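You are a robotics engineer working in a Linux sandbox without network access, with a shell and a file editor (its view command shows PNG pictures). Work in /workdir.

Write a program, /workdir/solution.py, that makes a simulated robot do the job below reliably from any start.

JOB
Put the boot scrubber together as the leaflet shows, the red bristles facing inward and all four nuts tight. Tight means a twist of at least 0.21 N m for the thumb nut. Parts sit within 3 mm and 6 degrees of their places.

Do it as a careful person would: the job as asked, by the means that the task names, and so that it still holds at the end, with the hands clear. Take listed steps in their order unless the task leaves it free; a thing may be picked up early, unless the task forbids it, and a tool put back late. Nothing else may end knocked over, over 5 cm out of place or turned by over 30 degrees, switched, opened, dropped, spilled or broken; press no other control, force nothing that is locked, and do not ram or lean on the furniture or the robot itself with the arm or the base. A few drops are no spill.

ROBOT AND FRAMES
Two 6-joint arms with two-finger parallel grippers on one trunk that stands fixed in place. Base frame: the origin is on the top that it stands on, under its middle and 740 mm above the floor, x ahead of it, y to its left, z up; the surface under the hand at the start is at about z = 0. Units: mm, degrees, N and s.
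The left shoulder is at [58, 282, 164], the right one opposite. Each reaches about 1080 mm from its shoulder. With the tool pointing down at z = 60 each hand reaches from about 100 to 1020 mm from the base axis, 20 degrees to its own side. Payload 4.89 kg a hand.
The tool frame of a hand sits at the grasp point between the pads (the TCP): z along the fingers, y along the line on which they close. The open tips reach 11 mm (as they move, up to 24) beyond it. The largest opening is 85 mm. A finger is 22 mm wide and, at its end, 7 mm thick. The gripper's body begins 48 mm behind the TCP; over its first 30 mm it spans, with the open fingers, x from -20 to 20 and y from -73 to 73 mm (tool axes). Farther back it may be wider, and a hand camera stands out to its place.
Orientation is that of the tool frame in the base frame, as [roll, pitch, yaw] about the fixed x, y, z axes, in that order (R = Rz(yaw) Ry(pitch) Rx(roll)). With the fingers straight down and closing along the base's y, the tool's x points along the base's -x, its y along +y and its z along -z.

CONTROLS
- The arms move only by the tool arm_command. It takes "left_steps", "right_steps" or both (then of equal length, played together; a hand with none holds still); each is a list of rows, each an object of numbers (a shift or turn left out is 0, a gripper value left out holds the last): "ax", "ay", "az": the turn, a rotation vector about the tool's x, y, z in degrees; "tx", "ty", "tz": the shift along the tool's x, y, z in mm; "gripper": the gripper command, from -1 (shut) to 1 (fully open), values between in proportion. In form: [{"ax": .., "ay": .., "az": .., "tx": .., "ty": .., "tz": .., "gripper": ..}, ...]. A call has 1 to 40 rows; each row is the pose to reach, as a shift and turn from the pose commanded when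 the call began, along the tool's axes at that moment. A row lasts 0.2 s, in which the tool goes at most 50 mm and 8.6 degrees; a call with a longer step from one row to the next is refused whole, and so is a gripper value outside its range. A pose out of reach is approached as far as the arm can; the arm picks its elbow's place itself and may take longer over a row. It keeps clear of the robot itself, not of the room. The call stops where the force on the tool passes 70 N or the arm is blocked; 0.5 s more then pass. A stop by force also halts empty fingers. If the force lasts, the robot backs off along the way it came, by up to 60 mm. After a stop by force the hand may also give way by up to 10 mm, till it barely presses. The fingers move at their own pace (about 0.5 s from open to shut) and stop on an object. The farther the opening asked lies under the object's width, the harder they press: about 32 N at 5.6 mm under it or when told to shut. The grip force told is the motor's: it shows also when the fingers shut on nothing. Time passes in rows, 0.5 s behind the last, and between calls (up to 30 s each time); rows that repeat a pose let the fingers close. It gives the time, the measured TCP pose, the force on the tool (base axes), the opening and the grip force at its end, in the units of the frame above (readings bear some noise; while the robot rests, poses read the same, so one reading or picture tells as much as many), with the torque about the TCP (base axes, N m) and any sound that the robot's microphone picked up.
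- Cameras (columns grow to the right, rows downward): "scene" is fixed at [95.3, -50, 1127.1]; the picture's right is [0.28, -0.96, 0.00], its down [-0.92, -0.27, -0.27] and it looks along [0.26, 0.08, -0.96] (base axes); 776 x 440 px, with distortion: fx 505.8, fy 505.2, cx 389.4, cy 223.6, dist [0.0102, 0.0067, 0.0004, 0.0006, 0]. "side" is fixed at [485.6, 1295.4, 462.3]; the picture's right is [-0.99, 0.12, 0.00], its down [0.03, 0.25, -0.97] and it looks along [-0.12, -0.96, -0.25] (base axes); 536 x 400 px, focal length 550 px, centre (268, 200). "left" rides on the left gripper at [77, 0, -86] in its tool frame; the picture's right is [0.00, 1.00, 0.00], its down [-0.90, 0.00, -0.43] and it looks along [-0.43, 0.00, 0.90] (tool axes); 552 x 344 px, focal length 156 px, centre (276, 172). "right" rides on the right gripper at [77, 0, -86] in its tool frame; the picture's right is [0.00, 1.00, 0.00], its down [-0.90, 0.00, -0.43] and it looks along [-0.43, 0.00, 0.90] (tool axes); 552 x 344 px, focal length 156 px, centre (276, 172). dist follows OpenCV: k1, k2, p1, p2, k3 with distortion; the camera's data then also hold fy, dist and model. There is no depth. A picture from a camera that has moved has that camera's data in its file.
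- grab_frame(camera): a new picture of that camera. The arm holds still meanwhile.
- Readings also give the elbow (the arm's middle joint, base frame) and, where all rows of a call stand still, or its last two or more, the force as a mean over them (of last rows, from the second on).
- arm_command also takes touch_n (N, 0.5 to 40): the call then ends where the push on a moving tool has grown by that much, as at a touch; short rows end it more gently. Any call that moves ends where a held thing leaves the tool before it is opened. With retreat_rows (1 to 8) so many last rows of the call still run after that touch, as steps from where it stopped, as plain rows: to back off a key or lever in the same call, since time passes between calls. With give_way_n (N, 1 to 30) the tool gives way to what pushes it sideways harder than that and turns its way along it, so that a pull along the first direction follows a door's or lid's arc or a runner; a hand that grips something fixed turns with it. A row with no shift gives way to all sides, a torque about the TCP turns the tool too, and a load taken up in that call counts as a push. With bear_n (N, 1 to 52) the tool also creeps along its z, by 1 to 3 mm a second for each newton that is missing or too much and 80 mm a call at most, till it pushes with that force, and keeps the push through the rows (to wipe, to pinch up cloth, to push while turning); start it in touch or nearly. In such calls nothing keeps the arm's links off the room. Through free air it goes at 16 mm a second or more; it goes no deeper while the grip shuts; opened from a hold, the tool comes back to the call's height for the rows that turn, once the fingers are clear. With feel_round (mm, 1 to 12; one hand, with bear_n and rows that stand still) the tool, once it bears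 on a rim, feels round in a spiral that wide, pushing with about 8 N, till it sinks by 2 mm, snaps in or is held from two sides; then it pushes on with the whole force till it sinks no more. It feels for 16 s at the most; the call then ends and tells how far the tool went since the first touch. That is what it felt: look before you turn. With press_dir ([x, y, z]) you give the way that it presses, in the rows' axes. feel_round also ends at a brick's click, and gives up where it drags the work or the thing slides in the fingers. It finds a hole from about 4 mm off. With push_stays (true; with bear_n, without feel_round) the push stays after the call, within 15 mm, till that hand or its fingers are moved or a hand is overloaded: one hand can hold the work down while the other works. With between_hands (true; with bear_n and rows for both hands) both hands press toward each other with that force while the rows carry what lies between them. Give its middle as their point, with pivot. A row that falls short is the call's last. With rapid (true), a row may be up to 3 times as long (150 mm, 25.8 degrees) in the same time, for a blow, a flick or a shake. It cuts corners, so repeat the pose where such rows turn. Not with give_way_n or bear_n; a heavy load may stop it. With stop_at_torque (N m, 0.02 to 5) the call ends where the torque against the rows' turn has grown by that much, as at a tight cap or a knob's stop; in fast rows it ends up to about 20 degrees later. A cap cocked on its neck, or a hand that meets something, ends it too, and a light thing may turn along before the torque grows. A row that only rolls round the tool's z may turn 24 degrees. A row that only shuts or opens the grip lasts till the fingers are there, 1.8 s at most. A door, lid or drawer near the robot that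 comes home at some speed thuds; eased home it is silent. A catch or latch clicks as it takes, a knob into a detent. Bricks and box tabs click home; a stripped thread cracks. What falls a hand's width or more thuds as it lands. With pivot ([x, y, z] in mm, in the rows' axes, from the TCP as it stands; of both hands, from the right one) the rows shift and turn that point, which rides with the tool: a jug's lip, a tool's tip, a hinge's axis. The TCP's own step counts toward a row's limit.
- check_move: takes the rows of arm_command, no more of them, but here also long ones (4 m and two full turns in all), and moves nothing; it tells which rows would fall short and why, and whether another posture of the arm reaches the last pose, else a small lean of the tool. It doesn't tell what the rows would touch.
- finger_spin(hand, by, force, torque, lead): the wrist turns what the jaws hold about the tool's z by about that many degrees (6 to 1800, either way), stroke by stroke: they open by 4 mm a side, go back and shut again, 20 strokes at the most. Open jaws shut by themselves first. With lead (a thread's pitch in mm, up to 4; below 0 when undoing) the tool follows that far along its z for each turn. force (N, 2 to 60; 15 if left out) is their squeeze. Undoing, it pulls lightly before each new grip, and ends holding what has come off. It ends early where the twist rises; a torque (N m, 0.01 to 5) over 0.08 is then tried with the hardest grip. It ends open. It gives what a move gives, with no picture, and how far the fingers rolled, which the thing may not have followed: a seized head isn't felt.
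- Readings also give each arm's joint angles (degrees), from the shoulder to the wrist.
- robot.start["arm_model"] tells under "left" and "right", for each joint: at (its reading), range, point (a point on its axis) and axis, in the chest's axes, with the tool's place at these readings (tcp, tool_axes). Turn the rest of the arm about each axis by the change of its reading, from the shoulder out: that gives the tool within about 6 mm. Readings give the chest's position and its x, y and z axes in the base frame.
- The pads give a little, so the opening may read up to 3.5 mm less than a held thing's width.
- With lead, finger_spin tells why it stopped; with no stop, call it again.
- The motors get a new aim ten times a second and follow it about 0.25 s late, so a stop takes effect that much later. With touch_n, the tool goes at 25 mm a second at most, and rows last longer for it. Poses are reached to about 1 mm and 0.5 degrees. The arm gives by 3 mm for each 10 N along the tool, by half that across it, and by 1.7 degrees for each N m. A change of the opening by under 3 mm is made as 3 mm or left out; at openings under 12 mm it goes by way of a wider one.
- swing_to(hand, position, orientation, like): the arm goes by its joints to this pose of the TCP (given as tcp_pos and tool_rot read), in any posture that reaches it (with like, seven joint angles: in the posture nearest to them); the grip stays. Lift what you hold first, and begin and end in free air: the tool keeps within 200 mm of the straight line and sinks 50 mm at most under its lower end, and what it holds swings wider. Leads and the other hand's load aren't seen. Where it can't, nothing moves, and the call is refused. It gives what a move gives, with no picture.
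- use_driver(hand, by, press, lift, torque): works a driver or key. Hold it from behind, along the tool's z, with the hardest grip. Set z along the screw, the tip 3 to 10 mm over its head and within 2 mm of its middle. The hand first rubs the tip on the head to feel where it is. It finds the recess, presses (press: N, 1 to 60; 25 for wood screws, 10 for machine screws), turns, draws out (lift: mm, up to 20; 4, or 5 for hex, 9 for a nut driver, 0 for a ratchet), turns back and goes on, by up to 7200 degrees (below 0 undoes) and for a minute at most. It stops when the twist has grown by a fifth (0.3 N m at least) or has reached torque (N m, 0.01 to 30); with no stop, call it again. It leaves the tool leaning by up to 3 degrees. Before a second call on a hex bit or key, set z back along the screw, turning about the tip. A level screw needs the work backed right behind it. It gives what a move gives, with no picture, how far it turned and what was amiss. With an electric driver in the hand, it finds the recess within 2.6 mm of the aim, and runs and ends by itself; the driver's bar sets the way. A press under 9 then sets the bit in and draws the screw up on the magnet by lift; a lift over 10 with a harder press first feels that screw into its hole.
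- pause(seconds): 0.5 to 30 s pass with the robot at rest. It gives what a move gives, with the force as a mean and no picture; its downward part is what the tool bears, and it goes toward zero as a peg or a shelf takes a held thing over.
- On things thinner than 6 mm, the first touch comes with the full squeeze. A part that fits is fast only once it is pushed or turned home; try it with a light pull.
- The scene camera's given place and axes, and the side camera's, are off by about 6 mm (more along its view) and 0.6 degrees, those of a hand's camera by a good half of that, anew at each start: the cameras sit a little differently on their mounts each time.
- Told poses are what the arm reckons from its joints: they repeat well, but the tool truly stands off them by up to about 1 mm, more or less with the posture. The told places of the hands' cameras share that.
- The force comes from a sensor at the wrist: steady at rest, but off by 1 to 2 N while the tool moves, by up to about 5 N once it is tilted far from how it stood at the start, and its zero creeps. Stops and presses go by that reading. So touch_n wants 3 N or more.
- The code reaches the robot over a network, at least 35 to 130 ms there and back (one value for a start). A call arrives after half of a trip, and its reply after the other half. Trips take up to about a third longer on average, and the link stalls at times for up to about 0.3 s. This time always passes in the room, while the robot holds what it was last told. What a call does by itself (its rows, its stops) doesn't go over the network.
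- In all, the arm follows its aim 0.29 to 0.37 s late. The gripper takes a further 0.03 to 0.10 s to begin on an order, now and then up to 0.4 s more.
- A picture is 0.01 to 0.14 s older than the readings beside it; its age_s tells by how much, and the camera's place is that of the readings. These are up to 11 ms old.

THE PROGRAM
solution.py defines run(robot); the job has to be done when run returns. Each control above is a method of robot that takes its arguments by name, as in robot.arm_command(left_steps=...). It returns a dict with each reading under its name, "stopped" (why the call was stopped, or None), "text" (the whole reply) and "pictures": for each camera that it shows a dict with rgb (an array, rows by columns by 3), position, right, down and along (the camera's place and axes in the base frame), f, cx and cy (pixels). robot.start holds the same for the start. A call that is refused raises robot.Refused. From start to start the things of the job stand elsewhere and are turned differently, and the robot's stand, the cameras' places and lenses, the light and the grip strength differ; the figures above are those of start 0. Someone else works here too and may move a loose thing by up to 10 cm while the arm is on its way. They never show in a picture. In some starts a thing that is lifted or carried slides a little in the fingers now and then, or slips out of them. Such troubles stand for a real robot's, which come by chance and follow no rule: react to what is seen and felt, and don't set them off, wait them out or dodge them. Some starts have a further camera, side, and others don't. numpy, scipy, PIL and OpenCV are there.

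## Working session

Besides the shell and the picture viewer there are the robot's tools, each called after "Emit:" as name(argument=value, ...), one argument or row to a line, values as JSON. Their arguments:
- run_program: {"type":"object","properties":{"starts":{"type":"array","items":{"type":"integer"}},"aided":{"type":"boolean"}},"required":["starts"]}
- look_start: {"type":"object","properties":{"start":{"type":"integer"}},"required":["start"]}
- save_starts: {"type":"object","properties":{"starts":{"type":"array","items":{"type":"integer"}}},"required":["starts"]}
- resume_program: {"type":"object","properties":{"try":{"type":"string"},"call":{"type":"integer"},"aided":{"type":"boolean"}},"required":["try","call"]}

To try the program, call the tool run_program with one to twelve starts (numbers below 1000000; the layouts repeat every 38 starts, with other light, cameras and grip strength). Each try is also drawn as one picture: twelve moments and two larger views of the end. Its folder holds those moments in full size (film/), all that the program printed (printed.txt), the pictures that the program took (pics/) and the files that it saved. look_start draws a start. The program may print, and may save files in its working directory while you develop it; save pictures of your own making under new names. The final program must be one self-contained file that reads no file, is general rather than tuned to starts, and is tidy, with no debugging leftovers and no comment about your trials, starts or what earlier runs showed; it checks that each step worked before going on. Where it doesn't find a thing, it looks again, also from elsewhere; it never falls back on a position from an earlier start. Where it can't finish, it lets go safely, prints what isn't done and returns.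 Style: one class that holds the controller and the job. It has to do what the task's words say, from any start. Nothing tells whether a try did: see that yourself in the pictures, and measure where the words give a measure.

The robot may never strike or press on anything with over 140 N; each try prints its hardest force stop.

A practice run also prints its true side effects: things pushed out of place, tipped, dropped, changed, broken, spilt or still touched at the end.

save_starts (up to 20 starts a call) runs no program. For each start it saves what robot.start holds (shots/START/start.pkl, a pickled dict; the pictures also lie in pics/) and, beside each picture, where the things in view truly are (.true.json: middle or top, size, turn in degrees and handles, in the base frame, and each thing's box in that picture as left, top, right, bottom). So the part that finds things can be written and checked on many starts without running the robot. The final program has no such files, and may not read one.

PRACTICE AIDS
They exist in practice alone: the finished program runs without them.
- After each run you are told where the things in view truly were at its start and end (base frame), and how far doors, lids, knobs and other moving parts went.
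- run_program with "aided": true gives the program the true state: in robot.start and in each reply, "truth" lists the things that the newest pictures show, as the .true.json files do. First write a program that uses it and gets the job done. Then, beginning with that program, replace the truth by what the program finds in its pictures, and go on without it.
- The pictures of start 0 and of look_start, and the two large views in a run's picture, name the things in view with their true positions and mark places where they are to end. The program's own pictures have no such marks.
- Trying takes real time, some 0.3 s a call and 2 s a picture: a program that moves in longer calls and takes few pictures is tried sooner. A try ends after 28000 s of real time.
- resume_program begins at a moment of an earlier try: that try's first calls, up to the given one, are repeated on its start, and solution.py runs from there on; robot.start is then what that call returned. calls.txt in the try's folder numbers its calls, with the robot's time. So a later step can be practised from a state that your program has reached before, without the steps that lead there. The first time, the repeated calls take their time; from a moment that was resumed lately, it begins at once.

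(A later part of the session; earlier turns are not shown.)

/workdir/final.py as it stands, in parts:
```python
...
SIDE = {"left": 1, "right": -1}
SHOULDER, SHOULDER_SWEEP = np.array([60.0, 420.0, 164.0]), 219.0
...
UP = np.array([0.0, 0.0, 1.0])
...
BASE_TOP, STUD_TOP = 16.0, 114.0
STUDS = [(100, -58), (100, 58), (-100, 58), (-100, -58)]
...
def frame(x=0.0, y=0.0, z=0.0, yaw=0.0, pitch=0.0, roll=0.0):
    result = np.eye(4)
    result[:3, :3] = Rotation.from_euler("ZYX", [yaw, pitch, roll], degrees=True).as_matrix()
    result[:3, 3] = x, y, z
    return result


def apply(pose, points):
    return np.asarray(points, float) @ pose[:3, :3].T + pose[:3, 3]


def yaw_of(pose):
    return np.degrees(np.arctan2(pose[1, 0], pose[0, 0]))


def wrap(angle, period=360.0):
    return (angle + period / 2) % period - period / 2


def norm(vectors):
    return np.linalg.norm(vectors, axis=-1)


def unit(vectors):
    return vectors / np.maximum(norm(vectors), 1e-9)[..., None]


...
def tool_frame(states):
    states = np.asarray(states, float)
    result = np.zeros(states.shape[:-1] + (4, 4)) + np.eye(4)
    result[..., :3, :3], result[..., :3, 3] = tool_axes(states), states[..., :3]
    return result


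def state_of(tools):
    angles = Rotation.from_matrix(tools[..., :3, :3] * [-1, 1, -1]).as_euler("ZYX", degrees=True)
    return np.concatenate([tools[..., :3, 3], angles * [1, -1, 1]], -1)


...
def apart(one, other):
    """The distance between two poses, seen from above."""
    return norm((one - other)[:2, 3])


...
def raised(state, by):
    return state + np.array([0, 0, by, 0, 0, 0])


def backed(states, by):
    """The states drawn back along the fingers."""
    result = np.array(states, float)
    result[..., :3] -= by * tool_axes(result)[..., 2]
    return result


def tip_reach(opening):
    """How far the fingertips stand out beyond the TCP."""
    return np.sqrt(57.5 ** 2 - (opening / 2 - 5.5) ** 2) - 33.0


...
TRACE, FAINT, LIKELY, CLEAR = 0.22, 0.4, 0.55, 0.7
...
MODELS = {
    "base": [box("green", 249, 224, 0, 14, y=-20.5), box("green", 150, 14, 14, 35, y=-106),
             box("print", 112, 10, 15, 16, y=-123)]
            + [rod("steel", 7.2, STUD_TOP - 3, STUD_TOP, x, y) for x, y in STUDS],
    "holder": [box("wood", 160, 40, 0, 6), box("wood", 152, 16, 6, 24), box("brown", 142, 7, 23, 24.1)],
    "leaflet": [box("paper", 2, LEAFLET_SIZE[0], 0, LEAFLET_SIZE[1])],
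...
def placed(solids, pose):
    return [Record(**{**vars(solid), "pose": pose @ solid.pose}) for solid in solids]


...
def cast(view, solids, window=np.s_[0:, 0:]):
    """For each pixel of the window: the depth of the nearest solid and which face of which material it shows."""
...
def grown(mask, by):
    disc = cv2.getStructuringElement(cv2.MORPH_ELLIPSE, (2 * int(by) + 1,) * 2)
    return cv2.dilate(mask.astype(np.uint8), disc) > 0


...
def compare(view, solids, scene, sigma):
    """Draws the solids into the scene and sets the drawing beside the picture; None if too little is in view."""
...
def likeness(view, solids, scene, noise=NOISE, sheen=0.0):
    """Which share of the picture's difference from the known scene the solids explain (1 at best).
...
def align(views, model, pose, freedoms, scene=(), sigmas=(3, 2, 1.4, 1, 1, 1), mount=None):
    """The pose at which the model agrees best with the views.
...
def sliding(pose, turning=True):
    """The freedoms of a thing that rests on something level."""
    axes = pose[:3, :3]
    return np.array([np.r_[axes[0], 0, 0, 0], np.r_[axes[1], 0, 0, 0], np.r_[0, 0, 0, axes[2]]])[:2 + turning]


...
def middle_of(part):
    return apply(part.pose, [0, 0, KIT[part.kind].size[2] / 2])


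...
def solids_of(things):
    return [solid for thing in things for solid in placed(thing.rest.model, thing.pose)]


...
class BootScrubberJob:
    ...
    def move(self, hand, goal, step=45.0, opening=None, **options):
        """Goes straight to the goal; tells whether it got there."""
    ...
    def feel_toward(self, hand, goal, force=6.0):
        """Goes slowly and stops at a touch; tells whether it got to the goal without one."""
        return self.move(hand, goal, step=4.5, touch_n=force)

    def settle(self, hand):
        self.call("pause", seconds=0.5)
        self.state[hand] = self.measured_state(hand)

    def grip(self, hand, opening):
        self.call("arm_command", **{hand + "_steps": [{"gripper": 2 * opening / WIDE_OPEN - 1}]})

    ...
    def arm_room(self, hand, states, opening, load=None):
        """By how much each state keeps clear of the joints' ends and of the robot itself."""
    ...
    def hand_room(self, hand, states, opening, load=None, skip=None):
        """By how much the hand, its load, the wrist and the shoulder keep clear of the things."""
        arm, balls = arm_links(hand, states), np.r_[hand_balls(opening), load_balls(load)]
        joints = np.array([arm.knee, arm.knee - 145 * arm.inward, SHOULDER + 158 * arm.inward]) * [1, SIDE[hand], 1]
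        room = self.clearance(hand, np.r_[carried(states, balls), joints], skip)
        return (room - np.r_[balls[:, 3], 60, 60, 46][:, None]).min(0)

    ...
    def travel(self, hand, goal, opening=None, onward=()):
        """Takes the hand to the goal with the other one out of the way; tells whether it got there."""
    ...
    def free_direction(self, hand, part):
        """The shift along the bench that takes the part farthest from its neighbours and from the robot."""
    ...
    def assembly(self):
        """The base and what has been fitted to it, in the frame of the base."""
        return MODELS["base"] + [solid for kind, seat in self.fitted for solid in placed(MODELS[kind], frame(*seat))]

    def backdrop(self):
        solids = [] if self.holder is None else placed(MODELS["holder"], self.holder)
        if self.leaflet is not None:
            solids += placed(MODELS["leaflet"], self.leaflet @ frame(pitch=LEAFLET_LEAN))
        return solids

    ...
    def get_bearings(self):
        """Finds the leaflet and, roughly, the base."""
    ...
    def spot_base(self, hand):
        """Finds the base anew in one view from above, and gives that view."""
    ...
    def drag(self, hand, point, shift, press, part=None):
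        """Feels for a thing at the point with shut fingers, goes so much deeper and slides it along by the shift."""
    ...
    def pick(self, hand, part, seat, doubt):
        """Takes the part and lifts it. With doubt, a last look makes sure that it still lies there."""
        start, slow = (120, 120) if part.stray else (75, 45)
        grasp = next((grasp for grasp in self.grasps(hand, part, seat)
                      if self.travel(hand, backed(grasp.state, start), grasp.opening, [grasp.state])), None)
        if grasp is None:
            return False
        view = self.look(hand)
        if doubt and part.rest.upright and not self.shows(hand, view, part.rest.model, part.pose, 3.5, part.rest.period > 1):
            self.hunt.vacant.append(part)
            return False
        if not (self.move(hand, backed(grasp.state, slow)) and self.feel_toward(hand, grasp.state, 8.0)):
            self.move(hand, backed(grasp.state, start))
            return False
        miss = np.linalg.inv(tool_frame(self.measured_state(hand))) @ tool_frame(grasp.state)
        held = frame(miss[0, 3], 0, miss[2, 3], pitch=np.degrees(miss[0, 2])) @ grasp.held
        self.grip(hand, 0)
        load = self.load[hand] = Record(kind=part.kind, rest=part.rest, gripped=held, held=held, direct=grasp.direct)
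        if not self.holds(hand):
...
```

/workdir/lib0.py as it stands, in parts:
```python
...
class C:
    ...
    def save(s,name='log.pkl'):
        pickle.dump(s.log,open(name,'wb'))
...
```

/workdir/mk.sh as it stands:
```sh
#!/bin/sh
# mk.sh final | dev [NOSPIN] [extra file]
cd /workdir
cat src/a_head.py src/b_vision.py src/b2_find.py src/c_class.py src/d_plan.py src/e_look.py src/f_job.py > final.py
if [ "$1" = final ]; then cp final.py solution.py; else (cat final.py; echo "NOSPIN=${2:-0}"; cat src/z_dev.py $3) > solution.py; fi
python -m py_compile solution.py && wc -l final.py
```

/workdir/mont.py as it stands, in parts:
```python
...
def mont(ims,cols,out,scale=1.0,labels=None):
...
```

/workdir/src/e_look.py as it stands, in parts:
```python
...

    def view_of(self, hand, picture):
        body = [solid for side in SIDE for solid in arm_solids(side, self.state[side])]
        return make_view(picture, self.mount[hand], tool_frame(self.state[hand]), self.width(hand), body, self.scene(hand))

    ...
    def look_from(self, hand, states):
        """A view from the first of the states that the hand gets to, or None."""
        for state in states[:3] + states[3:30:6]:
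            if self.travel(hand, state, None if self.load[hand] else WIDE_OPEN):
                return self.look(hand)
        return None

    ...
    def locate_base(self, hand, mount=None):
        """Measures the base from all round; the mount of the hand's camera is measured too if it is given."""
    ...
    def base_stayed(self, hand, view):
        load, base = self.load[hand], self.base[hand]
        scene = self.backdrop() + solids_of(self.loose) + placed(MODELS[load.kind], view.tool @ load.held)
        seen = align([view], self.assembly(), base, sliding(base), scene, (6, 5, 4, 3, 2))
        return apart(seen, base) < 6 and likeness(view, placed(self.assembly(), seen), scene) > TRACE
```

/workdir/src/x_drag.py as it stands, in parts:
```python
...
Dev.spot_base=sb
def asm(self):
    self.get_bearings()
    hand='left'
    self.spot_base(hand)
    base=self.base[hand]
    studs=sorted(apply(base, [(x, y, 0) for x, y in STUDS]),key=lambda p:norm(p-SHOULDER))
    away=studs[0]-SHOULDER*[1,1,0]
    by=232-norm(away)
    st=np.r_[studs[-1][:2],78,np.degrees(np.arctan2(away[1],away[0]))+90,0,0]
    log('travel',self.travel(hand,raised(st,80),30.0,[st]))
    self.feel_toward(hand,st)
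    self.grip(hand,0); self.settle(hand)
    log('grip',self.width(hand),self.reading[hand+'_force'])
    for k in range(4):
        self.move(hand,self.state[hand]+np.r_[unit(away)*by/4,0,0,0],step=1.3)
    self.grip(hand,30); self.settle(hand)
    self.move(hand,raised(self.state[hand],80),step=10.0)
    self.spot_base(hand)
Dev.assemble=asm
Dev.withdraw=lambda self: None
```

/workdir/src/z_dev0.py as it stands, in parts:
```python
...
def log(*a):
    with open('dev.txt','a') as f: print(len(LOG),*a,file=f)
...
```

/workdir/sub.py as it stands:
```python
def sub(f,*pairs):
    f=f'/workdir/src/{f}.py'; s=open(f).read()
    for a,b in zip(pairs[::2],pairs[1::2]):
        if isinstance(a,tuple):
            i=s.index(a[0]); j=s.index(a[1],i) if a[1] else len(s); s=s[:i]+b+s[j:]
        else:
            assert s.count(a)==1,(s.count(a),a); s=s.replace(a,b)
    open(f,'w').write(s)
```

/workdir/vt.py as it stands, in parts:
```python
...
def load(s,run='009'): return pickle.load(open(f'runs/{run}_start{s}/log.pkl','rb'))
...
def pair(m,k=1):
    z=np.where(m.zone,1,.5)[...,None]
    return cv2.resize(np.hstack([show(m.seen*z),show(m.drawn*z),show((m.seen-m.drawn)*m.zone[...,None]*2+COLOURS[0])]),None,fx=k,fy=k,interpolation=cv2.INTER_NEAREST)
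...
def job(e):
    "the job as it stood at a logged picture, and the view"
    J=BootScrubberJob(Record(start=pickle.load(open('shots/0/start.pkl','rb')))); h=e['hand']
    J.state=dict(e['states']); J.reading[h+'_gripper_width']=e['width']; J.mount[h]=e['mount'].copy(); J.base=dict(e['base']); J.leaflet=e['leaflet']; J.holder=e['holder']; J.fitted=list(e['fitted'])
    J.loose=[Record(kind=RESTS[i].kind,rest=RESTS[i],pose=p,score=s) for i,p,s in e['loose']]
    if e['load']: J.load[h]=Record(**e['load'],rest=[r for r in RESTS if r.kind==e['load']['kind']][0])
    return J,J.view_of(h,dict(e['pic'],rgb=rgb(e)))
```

```bash
cd /workdir && for s in 200 162; do echo == $s; cut -c1-230 runs/026_start$s/dev.txt; done
```

```text
== 200
0 0 get_bearings -> None [210.2 141.9   0.  -95.7][550. 119.   0.  -1.]
1 13 spot [211.9 148.3   0.  -96.1] true ['[210.4 151.9   0.  -96. ]']
1 15 travel True
1 20   mv True [258.9  42.7  78.   32.2   0.    0. ] at [ 0.1 -0.2 -0.1  0.1 -0.1  0. ] F [0.1, 0.3, 0.6] 30.4 None
1 22 grip 7.6 [-6.4, 9.4, 1.0]
1 24   mv True [261.3  37.8  76.8  32.3  -0.1   0.5] at [-1.5  1.8 -1.1  0.   0.   0.1] F [-11.0, 17.1, 0.3] 7.6 None
1 26   mv True [266.1  30.3  76.8  32.3  -0.1   0.5] at [-0.9  1.7 -2.1  0.  -0.1  0.1] F [-10.8, 14.3, 0.4] 7.6 None
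1 28   mv True [270.8  22.7  76.8  32.3  -0.1   0.5] at [-1.1  2.4 -2.4  0.  -0.1  0.1] F [-10.9, 14.0, 0.3] 7.6 None
1 30   mv True [275.6  15.2  76.8  32.3  -0.1   0.5] at [-1.   2.  -2.7  0.  -0.1  0.1] F [-9.7, 15.4, -0.1] 7.6 None
1 35   mv True [274.5  17.3 154.1  32.3  -0.2   0.5] at [ 3.1 -4.   4.2 -0.   0.2 -0.7] F [-0.2, -0.1, -0.2] 30.4 None
2 38 spot [231.3 122.3   0.  -96.7] true ['[228.4 123.9   0.  -96. ]']
2 38 END 0 cpu 4
== 162
0 0 get_bearings -> None [212.4 157.9   0.  -96.7][559. 229.   0.  -3.]
1 11 spot [212.6 156.3   0.  -96.5] true ['[210.4 151.9   0.  -96. ]']
1 14 travel True
1 18   mv True [259.   50.4  78.   34.    0.    0. ] at [ 0.2 -0.7 -0.1 -0.1 -0.2 -0.1] F [-0.2, 0.1, 0.5] 30.5 None
1 21 grip 7.6 [2.2, -3.6, 0.9]
1 23 SHORT [-4.2  6.2 -1.  -0.2  0.   1.1] [266.  40.  78.  34.  -0.  -0.]
1 23   mv False [265.9  40.1  78.5  34.1  -0.2  -0.4] at [-4.2  6.2 -1.  -0.2  0.   1.1] F [-13.3, 20.3, 6.6] 7.6 None
1 26   mv True [267.5  37.7  77.5  33.9  -0.2   0.7] at [-0.6 -0.2 -1.9  0.   0.   0. ] F [-11.2, 17.2, 0.6] 7.6 None
1 28   mv True [273.4  29.   77.5  33.9  -0.2   0.7] at [-1.1  0.1 -2.7 -0.   0.1 -0. ] F [-11.2, 16.3, 0.3] 7.6 None
1 31   mv True [279.2  20.4  77.5  33.9  -0.2   0.7] at [-0.9 -0.3 -3.1  0.1  0.  -0.1] F [-11.3, 15.9, 0.1] 7.6 None
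1 36   mv True [278.3  20.2 154.4  34.   -0.1   0.6] at [ 3.7 -4.5  3.9  0.   0.2 -0.5] F [0.4, 0.1, -0.1] 30.5 None
2 39 spot [228.3 130.    0.  -96.6] true ['[228.4 124.9   0.  -96. ]']
2 39 END 0 cpu 4
```

```bash
cd /workdir && cat runs/0{19,20,21,24}_*/dev.txt | grep -i "base_stayed" | awk '{print $NF}' | sort -n | head -30 | tr '\n' ' '; echo; cat runs/0{19,20,21,24}_*/dev.txt | grep -i "base_stayed" | awk '{print $(NF-2)}' | sort -rn | head -30 | tr '\n' ' '; echo; cat runs/0{19,20,21,24}_*/dev.txt | grep -ic "base_stayed"; grep "BASE_STAYED" runs/0{1[5-9],2[0-9]}_*/dev.txt | cut -c1-120; cat runs/0{19,20,21,24}_*/dev.txt | grep -i "locate_base" | awk '{print $NF}' | sort -n | head -20 | tr '\n' ' '; sed -n 80,260p src/b2_find.py
```

```text
0.23 0.31 0.34 0.36 0.37 0.39 0.41 0.41 0.42 0.42 0.42 0.43 0.44 0.45 0.45 0.45 0.46 0.46 0.46 0.47 0.47 0.48 0.49 0.50 0.50 0.50 0.50 0.50 0.51 0.51 
4.1 3.7 3.5 3.5 3.3 3.0 3.0 2.9 2.9 2.9 2.8 2.8 2.8 2.8 2.7 2.7 2.7 2.7 2.6 2.6 2.6 2.5 2.5 2.5 2.5 2.5 2.5 2.4 2.4 2.4 
517
0.35 0.37 0.37 0.40 0.45 0.47 0.47 0.50 0.50 0.51 0.51 0.52 0.52 0.53 0.54 0.54 0.55 0.55 0.55 0.55         above = Record(told=frame(z=1e4, roll=180), mount=np.zeros(6), focal=1e4 / rest.cell, centre=reach,
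                       rays=np.dstack([cells * rest.cell / 1e4, np.ones(cells.shape[:2])]))
        for yaw in range(0, rest.period, 12):
            depth, faces = cast(above, placed(rest.model, frame(yaw=yaw) @ rest.pose))
            zone = grown(np.isfinite(depth), 3)
            pattern = blurred((COLOURS[faces // 3] - ground * COLOURS[0]) * np.isfinite(depth)[..., None], 0.8)
            pattern = (pattern - pattern[zone].mean(0) * (rest.size[0] < 100)) * zone[..., None]
            rest.stencils.setdefault(ground, []).append((yaw, pattern / np.linalg.norm(pattern), zone.astype(np.float32)))
    return rest.stencils[ground]


def sample(view, image, points):
    """What the image shows at a grid of points, 0 where they are out of sight."""
    pixels = project(view, points).astype(np.float32)
    return cv2.remap((image.T * view.valid.T).T.astype(np.float32), pixels, None, cv2.INTER_LINEAR)


def guesses(view, new, rest, middle, radius, floor, count):
    """The poses at which the new part of the picture, laid flat, looks most like the thing."""
    ground = 0.25 if floor > BASE_TOP else 1.0
    news = (view.image - ground * COLOURS[0]) * new[..., None]
    steps = np.arange(-radius - rest.size[0] / 2, radius + rest.size[0] / 2, rest.cell)
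    height = floor + rest.size[2] * (1 if rest.period == 1 or rest.size[1] < 10 else 0.1 if rest.kind == "base" else 0.5)
    grid = np.dstack([*np.meshgrid(middle[0] + steps, middle[1] - steps), np.full((len(steps),) * 2, height)])
    flat = sample(view, news, grid)
    energy = (flat ** 2).sum(-1) + 0.002
    scores = np.array([cv2.matchTemplate(np.pad(flat, [(len(zone) // 2,) * 2] * 2 + [(0, 0)]), pattern, cv2.TM_CCORR)
                       / np.sqrt(cv2.filter2D(energy, -1, zone)) for _, pattern, zone in stencils(rest, ground)])
    best = scores.max(0) * (norm(grid[..., :2] - middle[:2]) < radius) * on_bench(grid)
    peaks = np.argwhere((best == ndimage.maximum_filter(best, 15)) & (best > 0.2))
    for row, column in sorted(peaks, key=lambda peak: -best[tuple(peak)])[:count]:
        yaw = stencils(rest, ground)[scores[:, row, column].argmax()][0]
        turns = range(0, rest.period, 90 if rest.kind == "base" else 180)
        for turn, slide in itertools.product(turns, range(-60, 61, 20) if rest.size[1] < 10 else [0]):
            yield frame(*grid[row, column, :2], floor, yaw + turn) @ frame(x=slide) @ rest.pose


def on_bench(points):
    return (np.abs(points[..., :2] - BENCH_MIDDLE) < BENCH_HALF).all(-1)


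def judged(view, rest, pose, scene):
    """The thing as it fits the view near the pose, with a score for how well it does."""
    pose = align([view], rest.model, pose, sliding(pose, rest.period > 1), scene,
                 (4, 3, 3, 2, 1.4, 1, 1) if rest.size[0] > 100 else (2, 1.4, 1, 1, 1))
    score = likeness(view, placed(rest.model, pose), scene, **rest.leeway)
    return Record(kind=rest.kind, rest=rest, pose=pose, score=max(score, min(score / (1 - rest.glint), CLEAR)), stray=False)


def find_things(view, rests, scene, middle, radius, floors=(0.0,), count=6):
    """Whatever the view may show round the middle, apart from the known scene."""
    depth, faces = cast(view, scene)
    new = np.isinf(depth) | (norm(blurred(view.image - COLOURS[faces // 3], 1.5)) > 0.3)
    things = (judged(view, rest, pose, scene) for rest, floor in itertools.product(rests, floors)
              for pose in guesses(view, new, rest, middle, radius, floor, count))
    return [thing for thing in things
            if thing.score > FAINT and (thing.rest.size[0] > 100 or in_sight(view, solids_of([thing])) > 0.8)]


def merged(view, known, found):
    """The known and the newly found things; of two that claim the same part of the picture, the surer one."""
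    things = known + found
    covers = [np.isfinite(cast(view, solids_of([thing]))[0]) for thing in things]
    areas = np.array([cover.sum() + 1 for cover in covers])
    kept = []
    for i in np.argsort([-thing.score for thing in things] - 0.05 * np.log(areas)):
        share = 0.03 if things[i].rest.size[1] < 10 else 0.4
        if all(max(i, k) < len(known) or (covers[i] & covers[k]).sum() < share * min(areas[i], areas[k]) for k in kept):
            kept.append(i)
    return [things[i] for i in kept]


def find_leaflet(views):
    """How sure, and the frame of the leaflet's lower edge: where its paper is brighter than the bench and the drawings."""
    half = LEAFLET_SIZE[0] / 2
    pairs = [((0, y, 7), (0, y, -7)) for y in np.linspace(12 - half, half - 12, 8)]
    pairs += [((0, side * (half - 6), z), (0, side * (half + 7), z)) for side in (-1, 1) for z in (15, 60, 110, 160)]
    pairs += [((0, y + right, z + up), (0, y, z)) for y in (-150, -50, 50, 150) for z in (62, 192)
              for right, up in ((-50, 38), (50, 38), (30, -38))]
    bright, dark = np.array(pairs, float).transpose(1, 0, 2)
    best = (0.0, frame(510))
    for step, spans, yaws in ((7, (25, 50), (-8, -4, 0, 4, 8)), (2, (6, 6), range(-3, 4))):
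        places = best[1][:3, 3] + step * np.array(list(itertools.product(*[range(-n, n + 1) for n in spans], [0])))
        for yaw in yaw_of(best[1]) + np.array(yaws):
            both = [places[:, None] + apply(frame(yaw=yaw, pitch=LEAFLET_LEAN), points) for points in (bright, dark)]
            contrast, count = 0, 0
            for view in views:
                paper, beside = (sample(view, view.image[..., 0] + 1, points) for points in both)
                seen = np.minimum(paper, beside) > 1
                contrast += seen * np.clip(np.minimum(paper - beside, paper - 1.4) / 0.12, -1, 1)
                count += seen
            scores = (contrast / (count + 0.3)).mean(1)
            best = max(best, (scores.max(), frame(*places[scores.argmax()], yaw)), key=lambda pair: pair[0])
    return best


def imprint(view, solids):
    """Points on and just round the solids, in the tool frame, and how they look; None if they are hidden."""
    match = compare(view, solids, [], 1.0)
    if match is None:
        return None
    every = np.s_[::len(match.points) // 1500 + 1]
    points = apply(camera_of(view), match.points[every])
    return Record(points=apply(np.linalg.inv(view.tool), points), looks=sample(view, detail(view), points[None])[0])


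def detail(view):
    return blurred(view.image, 0.9) - 0.8 * blurred(view.image, 4)


def slip(view, before, is_round):
    """The move in the tool frame that a held thing has plainly made since its imprint was taken."""
    image, best = detail(view), np.array([0.0, 7.0, 0.0])
    for step, spans in ((1.5, (2, 10, 6)), (0.5, (3, 4, 3))):
        spans = np.multiply(spans, [not is_round, 1, not is_round])
        tries = best + step * np.array(list(itertools.product(*[range(-n, n + 1) for n in spans])))
        moves = [frame(x, 0, z + 12, pitch=pitch) @ frame(z=-12) for x, z, pitch in tries]
        looks = sample(view, image, np.array([apply(view.tool @ move, before.points) for move in moves]))
        now, then = (unit((a - a.mean(-2, keepdims=True)).reshape(-1, before.looks.size)) for a in (looks, before.looks))
        scores = now @ then[0] - np.abs(tries) @ [0.008, 0.002, 0.008]
        best = tries[scores.argmax()]
    x, z, pitch = best * (np.abs(best) >= 2) * (scores.max() > FAINT)
    return frame(x, 0, z + 12, pitch=pitch) @ frame(z=-12)
```

```bash
cd /workdir && cat > t33.py <<'EOF'
from vt import *
L=load(202,'024'); e=L[23]; print(e['tag'])
J,v=job(e); h=e['hand']; load_=J.load[h]; base=J.base[h]
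scene = J.backdrop() + solids_of(J.loose) + placed(MODELS[load_.kind], v.tool @ load_.held)
m=compare(v,placed(J.assembly(),base),scene,1.0)
print(likeness(v,placed(J.assembly(),base),scene),m.shown)
a=pair(m,2)
v.valid&=~grown(np.isfinite(cast(v,placed(MODELS[load_.kind], v.tool @ load_.held))[0]),4)
m=compare(v,placed(J.assembly(),base),scene,1.0)
print(likeness(v,placed(J.assembly(),base),scene),m.shown)
mont([a,pair(m,2)],1,'v/a.png',0.8)
EOF
python t33.py
```

```text
follow_load
0.2257996677700226 0.5010936569137873
0.2268086661789938 0.4921920619085266
```

View /workdir/v/a.png

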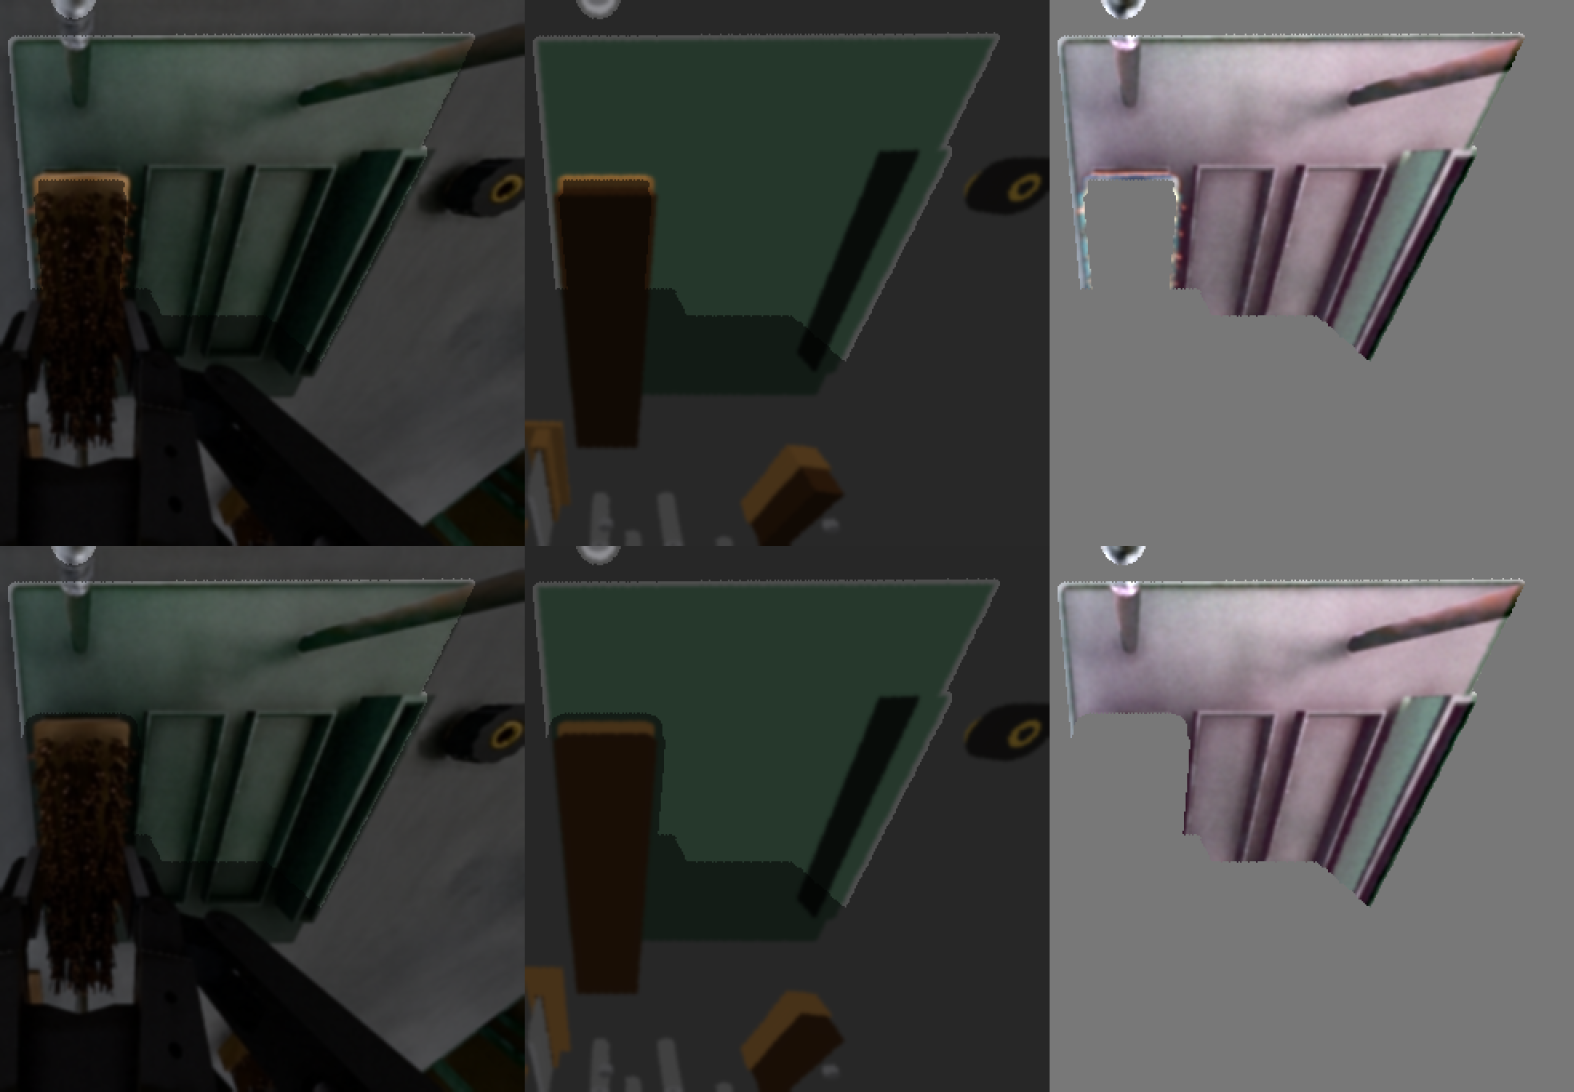

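```bash
cd /workdir && nproc && cat > t34.py <<'EOF'
from vt import *
import glob,multiprocessing as mp
def f(path):
    L=pickle.load(open(path,'rb')); R=[]; rng=np.random.default_rng(len(L))
    es=[e for e in L if e['tag']=='follow_load']
    for e in es[:2]+es[2::4]:
        for k in range(3):
            e2=dict(e); h=e['hand']
            if k:
                a=rng.uniform(0,360); r=rng.uniform(15,100)
                e2['base']={x:frame(*frame(yaw=a)[:3,0]*r)@e['base'][x] for x in SIDE}
            J,v=job(e2); ld=J.load[h]; base=J.base[h]
            scene = J.backdrop() + solids_of(J.loose) + placed(MODELS[ld.kind], v.tool @ ld.held)
            seen = align([v], J.assembly(), base, sliding(base), scene, (6, 5, 4, 3, 2))
            S=placed(J.assembly(),seen)
            R.append((k>0,apart(seen,base),abs(wrap(yaw_of(seen)-yaw_of(base))),likeness(v,S,scene),likeness(v,S,scene,sheen=0.6),len(e['fitted'])))
    return R
if __name__=='__main__':
    R=np.array(sum(mp.Pool().map(f,glob.glob('runs/02[014]_*/log.pkl')),[])); np.save('v/r34.npy',R)
    T,M=R[R[:,0]==0],R[R[:,0]==1]
    print(len(T),len(M))
    for c in (3,4): print('true',np.sort(T[:,c])[:10])
    print('true d',np.sort(T[:,1])[-5:],np.sort(T[:,2])[-5:])
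    print(M[M[:,1]<6])
EOF
timeout 550 python t34.py
```

```text
2
142 284
true [0.23 0.25 0.31 0.34 0.36 0.37 0.39 0.41 0.41 0.42]
true [0.11 0.17 0.18 0.2  0.21 0.22 0.23 0.25 0.25 0.26]
true d [2.86 2.86 3.02 3.03 4.12] [1.   1.04 1.18 1.71 2.34]
[[ 1.    5.93  1.23  0.49  0.29  2.  ]
 [ 1.    4.43  1.64  0.25  0.1   0.  ]
 [ 1.    5.37  2.29  0.33  0.13  1.  ]
 [ 1.    4.98  1.08  0.2   0.12  0.  ]
 [ 1.    2.6   1.87  0.3   0.12  0.  ]
 [ 1.    5.69  3.04 -0.09 -0.11  0.  ]
 [ 1.    1.2   0.75  0.35  0.21  0.  ]
 [ 1.    3.24  1.2   0.01 -0.15  0.  ]
 [ 1.    4.18  9.36  0.   -0.02  0.  ]]
```

```bash
cd /workdir && cp -r src old/src_023 && cat > t35.py <<'EOF'
from sub import sub
sub('src/e_look.py',
'''    def view_of(self, hand, picture):''','''    def load_solids(self, hand):
        load = self.load[hand]
        return placed(MODELS[load.kind], tool_frame(self.state[hand]) @ load.held) if load else []

    def view_of(self, hand, picture):''',
'''        """A view from the first of the states that the hand gets to, or None."""''','''        """A view, past any load, from the first of the states that the hand gets to; or None."""''',
'''                return self.look(hand)
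        return None''','''                view = self.look(hand)
                view.valid &= ~grown(np.isfinite(cast(view, self.load_solids(hand))[0]), 4)
                return view
        return None''',
'''        load, base = self.load[hand], self.base[hand]
        scene = self.backdrop() + solids_of(self.loose) + placed(MODELS[load.kind], view.tool @ load.held)
''','''        """Whether a close view agrees with the base's place; a sheen on its paint leaves little but the outline."""
        base, scene = self.base[hand], self.backdrop() + solids_of(self.loose) + self.load_solids(hand)
''',
'''placed(self.assembly(), seen), scene) > TRACE
''','''placed(self.assembly(), seen), scene) > TRACE / 2
''')
EOF
python t35.py; cat > t36.py <<'EOF'
from vt import *
import json
L=load(202,'024'); e=L[23]
J,v0=job(e); h='left'
rel=np.linalg.inv(v0.told)@v0.tool
pics=iter([135,141,145,150,154,158,163])
def look(hand):
    n=next(pics); p=json.load(open(f'runs/023_start202/pics/{n}_left.json')); p['rgb']=cv2.imread(f'runs/023_start202/pics/{n}_left.png')[...,::-1]
    told=frame(*p['position']); told[:3,:3]=Rotation.from_matrix(np.array([p[k] for k in('right','down','along')]).T).as_matrix()
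    J.state[h]=state_of(told@rel)
    return J.view_of(h,p)
J.look=look; J.travel=lambda *a,**k: True
print(J.base[h][:2,3],yaw_of(J.base[h]))
_l=likeness
def likeness(*a,**k):
    r=_l(*a,**k); print(round(r,2),end=' '); return r
J.locate_base(h); print(J.base[h][:2,3],yaw_of(J.base[h]))
pics=iter([135,141,145,150,154,158,163]); J.base[h]=frame(60,-70)@J.base[h]
J.locate_base(h); print(J.base[h][:2,3],yaw_of(J.base[h]))
pics=iter([135,141,145,150,154,158,163]); J.load_solids=lambda h:[]
J.locate_base(h); print(J.base[h][:2,3],yaw_of(J.base[h]))
EOF
python t36.py 2>&1 | tail
```

```text
[376.24 -20.31] -87.56366801130723
Traceback (most recent call last):
  File "/workdir/t36.py", line 17, in <module>
    J.locate_base(h); print(J.base[h][:2,3],yaw_of(J.base[h]))
    ~~~~~~~~~~~~~^^^
  File "<string>", line 387, in locate_base
RuntimeError: the base could not be measuredTraceback (most recent call last):
  File "/workdir/t35.py", line 2, in <module>
    sub('src/e_look.py',
    ~~~^^^^^^^^^^^^^^^^^
    '''    def view_of(self, hand, picture):''','''    def load_solids(self, hand):
    ^^^^^^^^^^^^^^^^^^^^^^^^^^^^^^^^^^^^^^^^^^^^^^^^^^^^^^^^^^^^^^^^^^^^^^^^^^^^^^^
    ...<16 lines>...
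    ''','''placed(self.assembly(), seen), scene) > TRACE / 2
    ^^^^^^^^^^^^^^^^^^^^^^^^^^^^^^^^^^^^^^^^^^^^^^^^^^^^^^^^
    ''')
    ^^^^
  File "/workdir/sub.py", line 2, in sub
    f=f'/workdir/src/{f}.py'; s=open(f).read()
                                ~~~~^^^
FileNotFoundError: [Errno 2] No such file or directory: '/workdir/src/src/e_look.py.py'
```

```bash
cd /workdir && cat sub.py; sed -i "s#'src/e_look.py'#'e_look'#" t35.py && python t35.py && sed -i 's/^def likeness(\*a,\*\*k):/import vt\ndef lk(*a,**k):/; s/^J.locate_base(h); print(J.base\[h\]\[:2,3\],yaw_of(J.base\[h\]))/vt.likeness=lk; J.locate_base(h); print(J.base[h][:2,3],yaw_of(J.base[h]))/' t36.py && python t36.py 2>&1 | tail
```

```text
def sub(f,*pairs):
    f=f'/workdir/src/{f}.py'; s=open(f).read()
    for a,b in zip(pairs[::2],pairs[1::2]):
        if isinstance(a,tuple):
            i=s.index(a[0]); j=s.index(a[1],i) if a[1] else len(s); s=s[:i]+b+s[j:]
        else:
            assert s.count(a)==1,(s.count(a),a); s=s.replace(a,b)
    open(f,'w').write(s)
[376.24 -20.31] -87.56366801130723
0.21 0.53 0.18 0.27 -1.16 -1.36 -1.14 -1.42 0.52 0.56 0.5 0.54 0.68 0.65 0.51 [376.44 -20.54] -87.57454658530811
0.19 0.51 0.17 0.29 -0.97 -0.96 -0.94 -1.03 0.57 0.56 0.49 0.53 0.68 0.65 0.52 [376.47 -20.73] -87.60421672975768
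0.0 -0.0 -0.05 0.02 0.07 -0.04 -0.07 0.15 0.19 0.19 0.17 Traceback (most recent call last):
  File "/workdir/t36.py", line 22, in <module>
    vt.likeness=lk; J.locate_base(h); print(J.base[h][:2,3],yaw_of(J.base[h]))
                    ~~~~~~~~~~~~~^^^
  File "<string>", line 393, in locate_base
RuntimeError: the base could not be measured
```

```bash
cd /workdir && cat > t37.py <<'EOF'
from sub import sub
sub('f_job',
('    def drag(self','    def pick(self'),
'''    def drag(self, hand, part):
        """Presses shut fingers on a part that can't be grasped where it lies, and slides it into the open."""
        top, shift = middle_of(part) + UP * part.rest.size[2] / 2, np.r_[self.free_direction(hand, part), 0, 0, 0]
        states = backed([[*top, heading, lean, 0] for heading in range(-180, 181, 20) for lean in (0, -25, 25)], tip_reach(0))
        passed = [raised(states, 70)] + [raised(states + share * shift, 12) for share in (0, 0.5, 1)]
        room = np.min([np.minimum(self.arm_room(hand, s, 0), self.hand_room(hand, s, 0, skip=part)) for s in passed], axis=0)
        merit = np.minimum(room, 15) - np.abs(states[:, 4]) / 3 - np.abs(states[:, 3] - self.state[hand][3]) / 100
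        for i in np.argsort(-merit)[:6]:
            if room[i] > 0 and self.travel(hand, raised(states[i], 70), 0.0, [states[i], states[i] + shift]):
                if not self.move(hand, raised(states[i], -15), step=2.2, touch_n=4.0):
                    self.move(hand, raised(self.state[hand], -2))
                    self.move(hand, self.state[hand] + shift, step=1.3, touch_n=40)
                    self.settle(hand)
                    part.pose = frame(*shift) @ part.pose
                self.move(hand, raised(self.state[hand], 70), step=10.0)
                return

    def make_room(self, hand):
        """Pulls the base, by its farthest stud, away from a shoulder that would strike the nearest one as it turns."""
        def studs():
            return sorted(apply(self.base[hand], [(x, y, 0) for x, y in STUDS]) - foot, key=norm)

        foot = SHOULDER * [1, SIDE[hand], 0]
        if norm(studs()[0]) > SHOULDER_SWEEP + 15:
            return
        self.spot_base(hand)
        start = self.base[hand]
        for turn in SIDE[hand] * np.array([90, -90, 90]):
            near, *_, far = studs()
            by = min(SHOULDER_SWEEP + 12 - norm(near), 42 - apart(self.base[hand], start))
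            state = np.r_[foot + far + (STUD_TOP - 36) * UP, np.degrees(np.arctan2(near[1], near[0])) + turn, 0, 0]
            if by > 6 and self.travel(hand, raised(state, 80), 30.0, [state]):
                if self.feel_toward(hand, state):
                    self.grip(hand, 0)
                    self.move(hand, state + np.r_[unit(near) * (by + 3), 0, 0, 0], step=1.3, touch_n=40)
                    self.grip(hand, 30.0)
                    self.settle(hand)
                self.move(hand, raised(self.state[hand], 80), step=10.0)
                self.spot_base(hand)
        self.base = dict.fromkeys(SIDE, self.base[hand])

''',
'''                    shift = self.free_direction(hand, seen)
                    self.drag(hand, middle_of(seen) + UP * seen.rest.size[2] / 2, shift, 2, seen)
                    seen.pose = frame(*shift) @ seen.pose
''','''                    self.drag(hand, seen)
''')
EOF
python t37.py && python - <<'EOF'
s=open('/workdir/src/x_drag.py').read()
i=s.index('def asm'); j=s.index('Dev.assemble')
s=s[:i]+'''def asm(self):
    self.get_bearings()
    for hand in SIDE: self.make_room(hand)
'''+s[j:]
open('/workdir/src/x_drag.py','w').write(s)
EOF
./mk.sh dev 1 src/x_drag.py
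```

```text
1500 final.py
```

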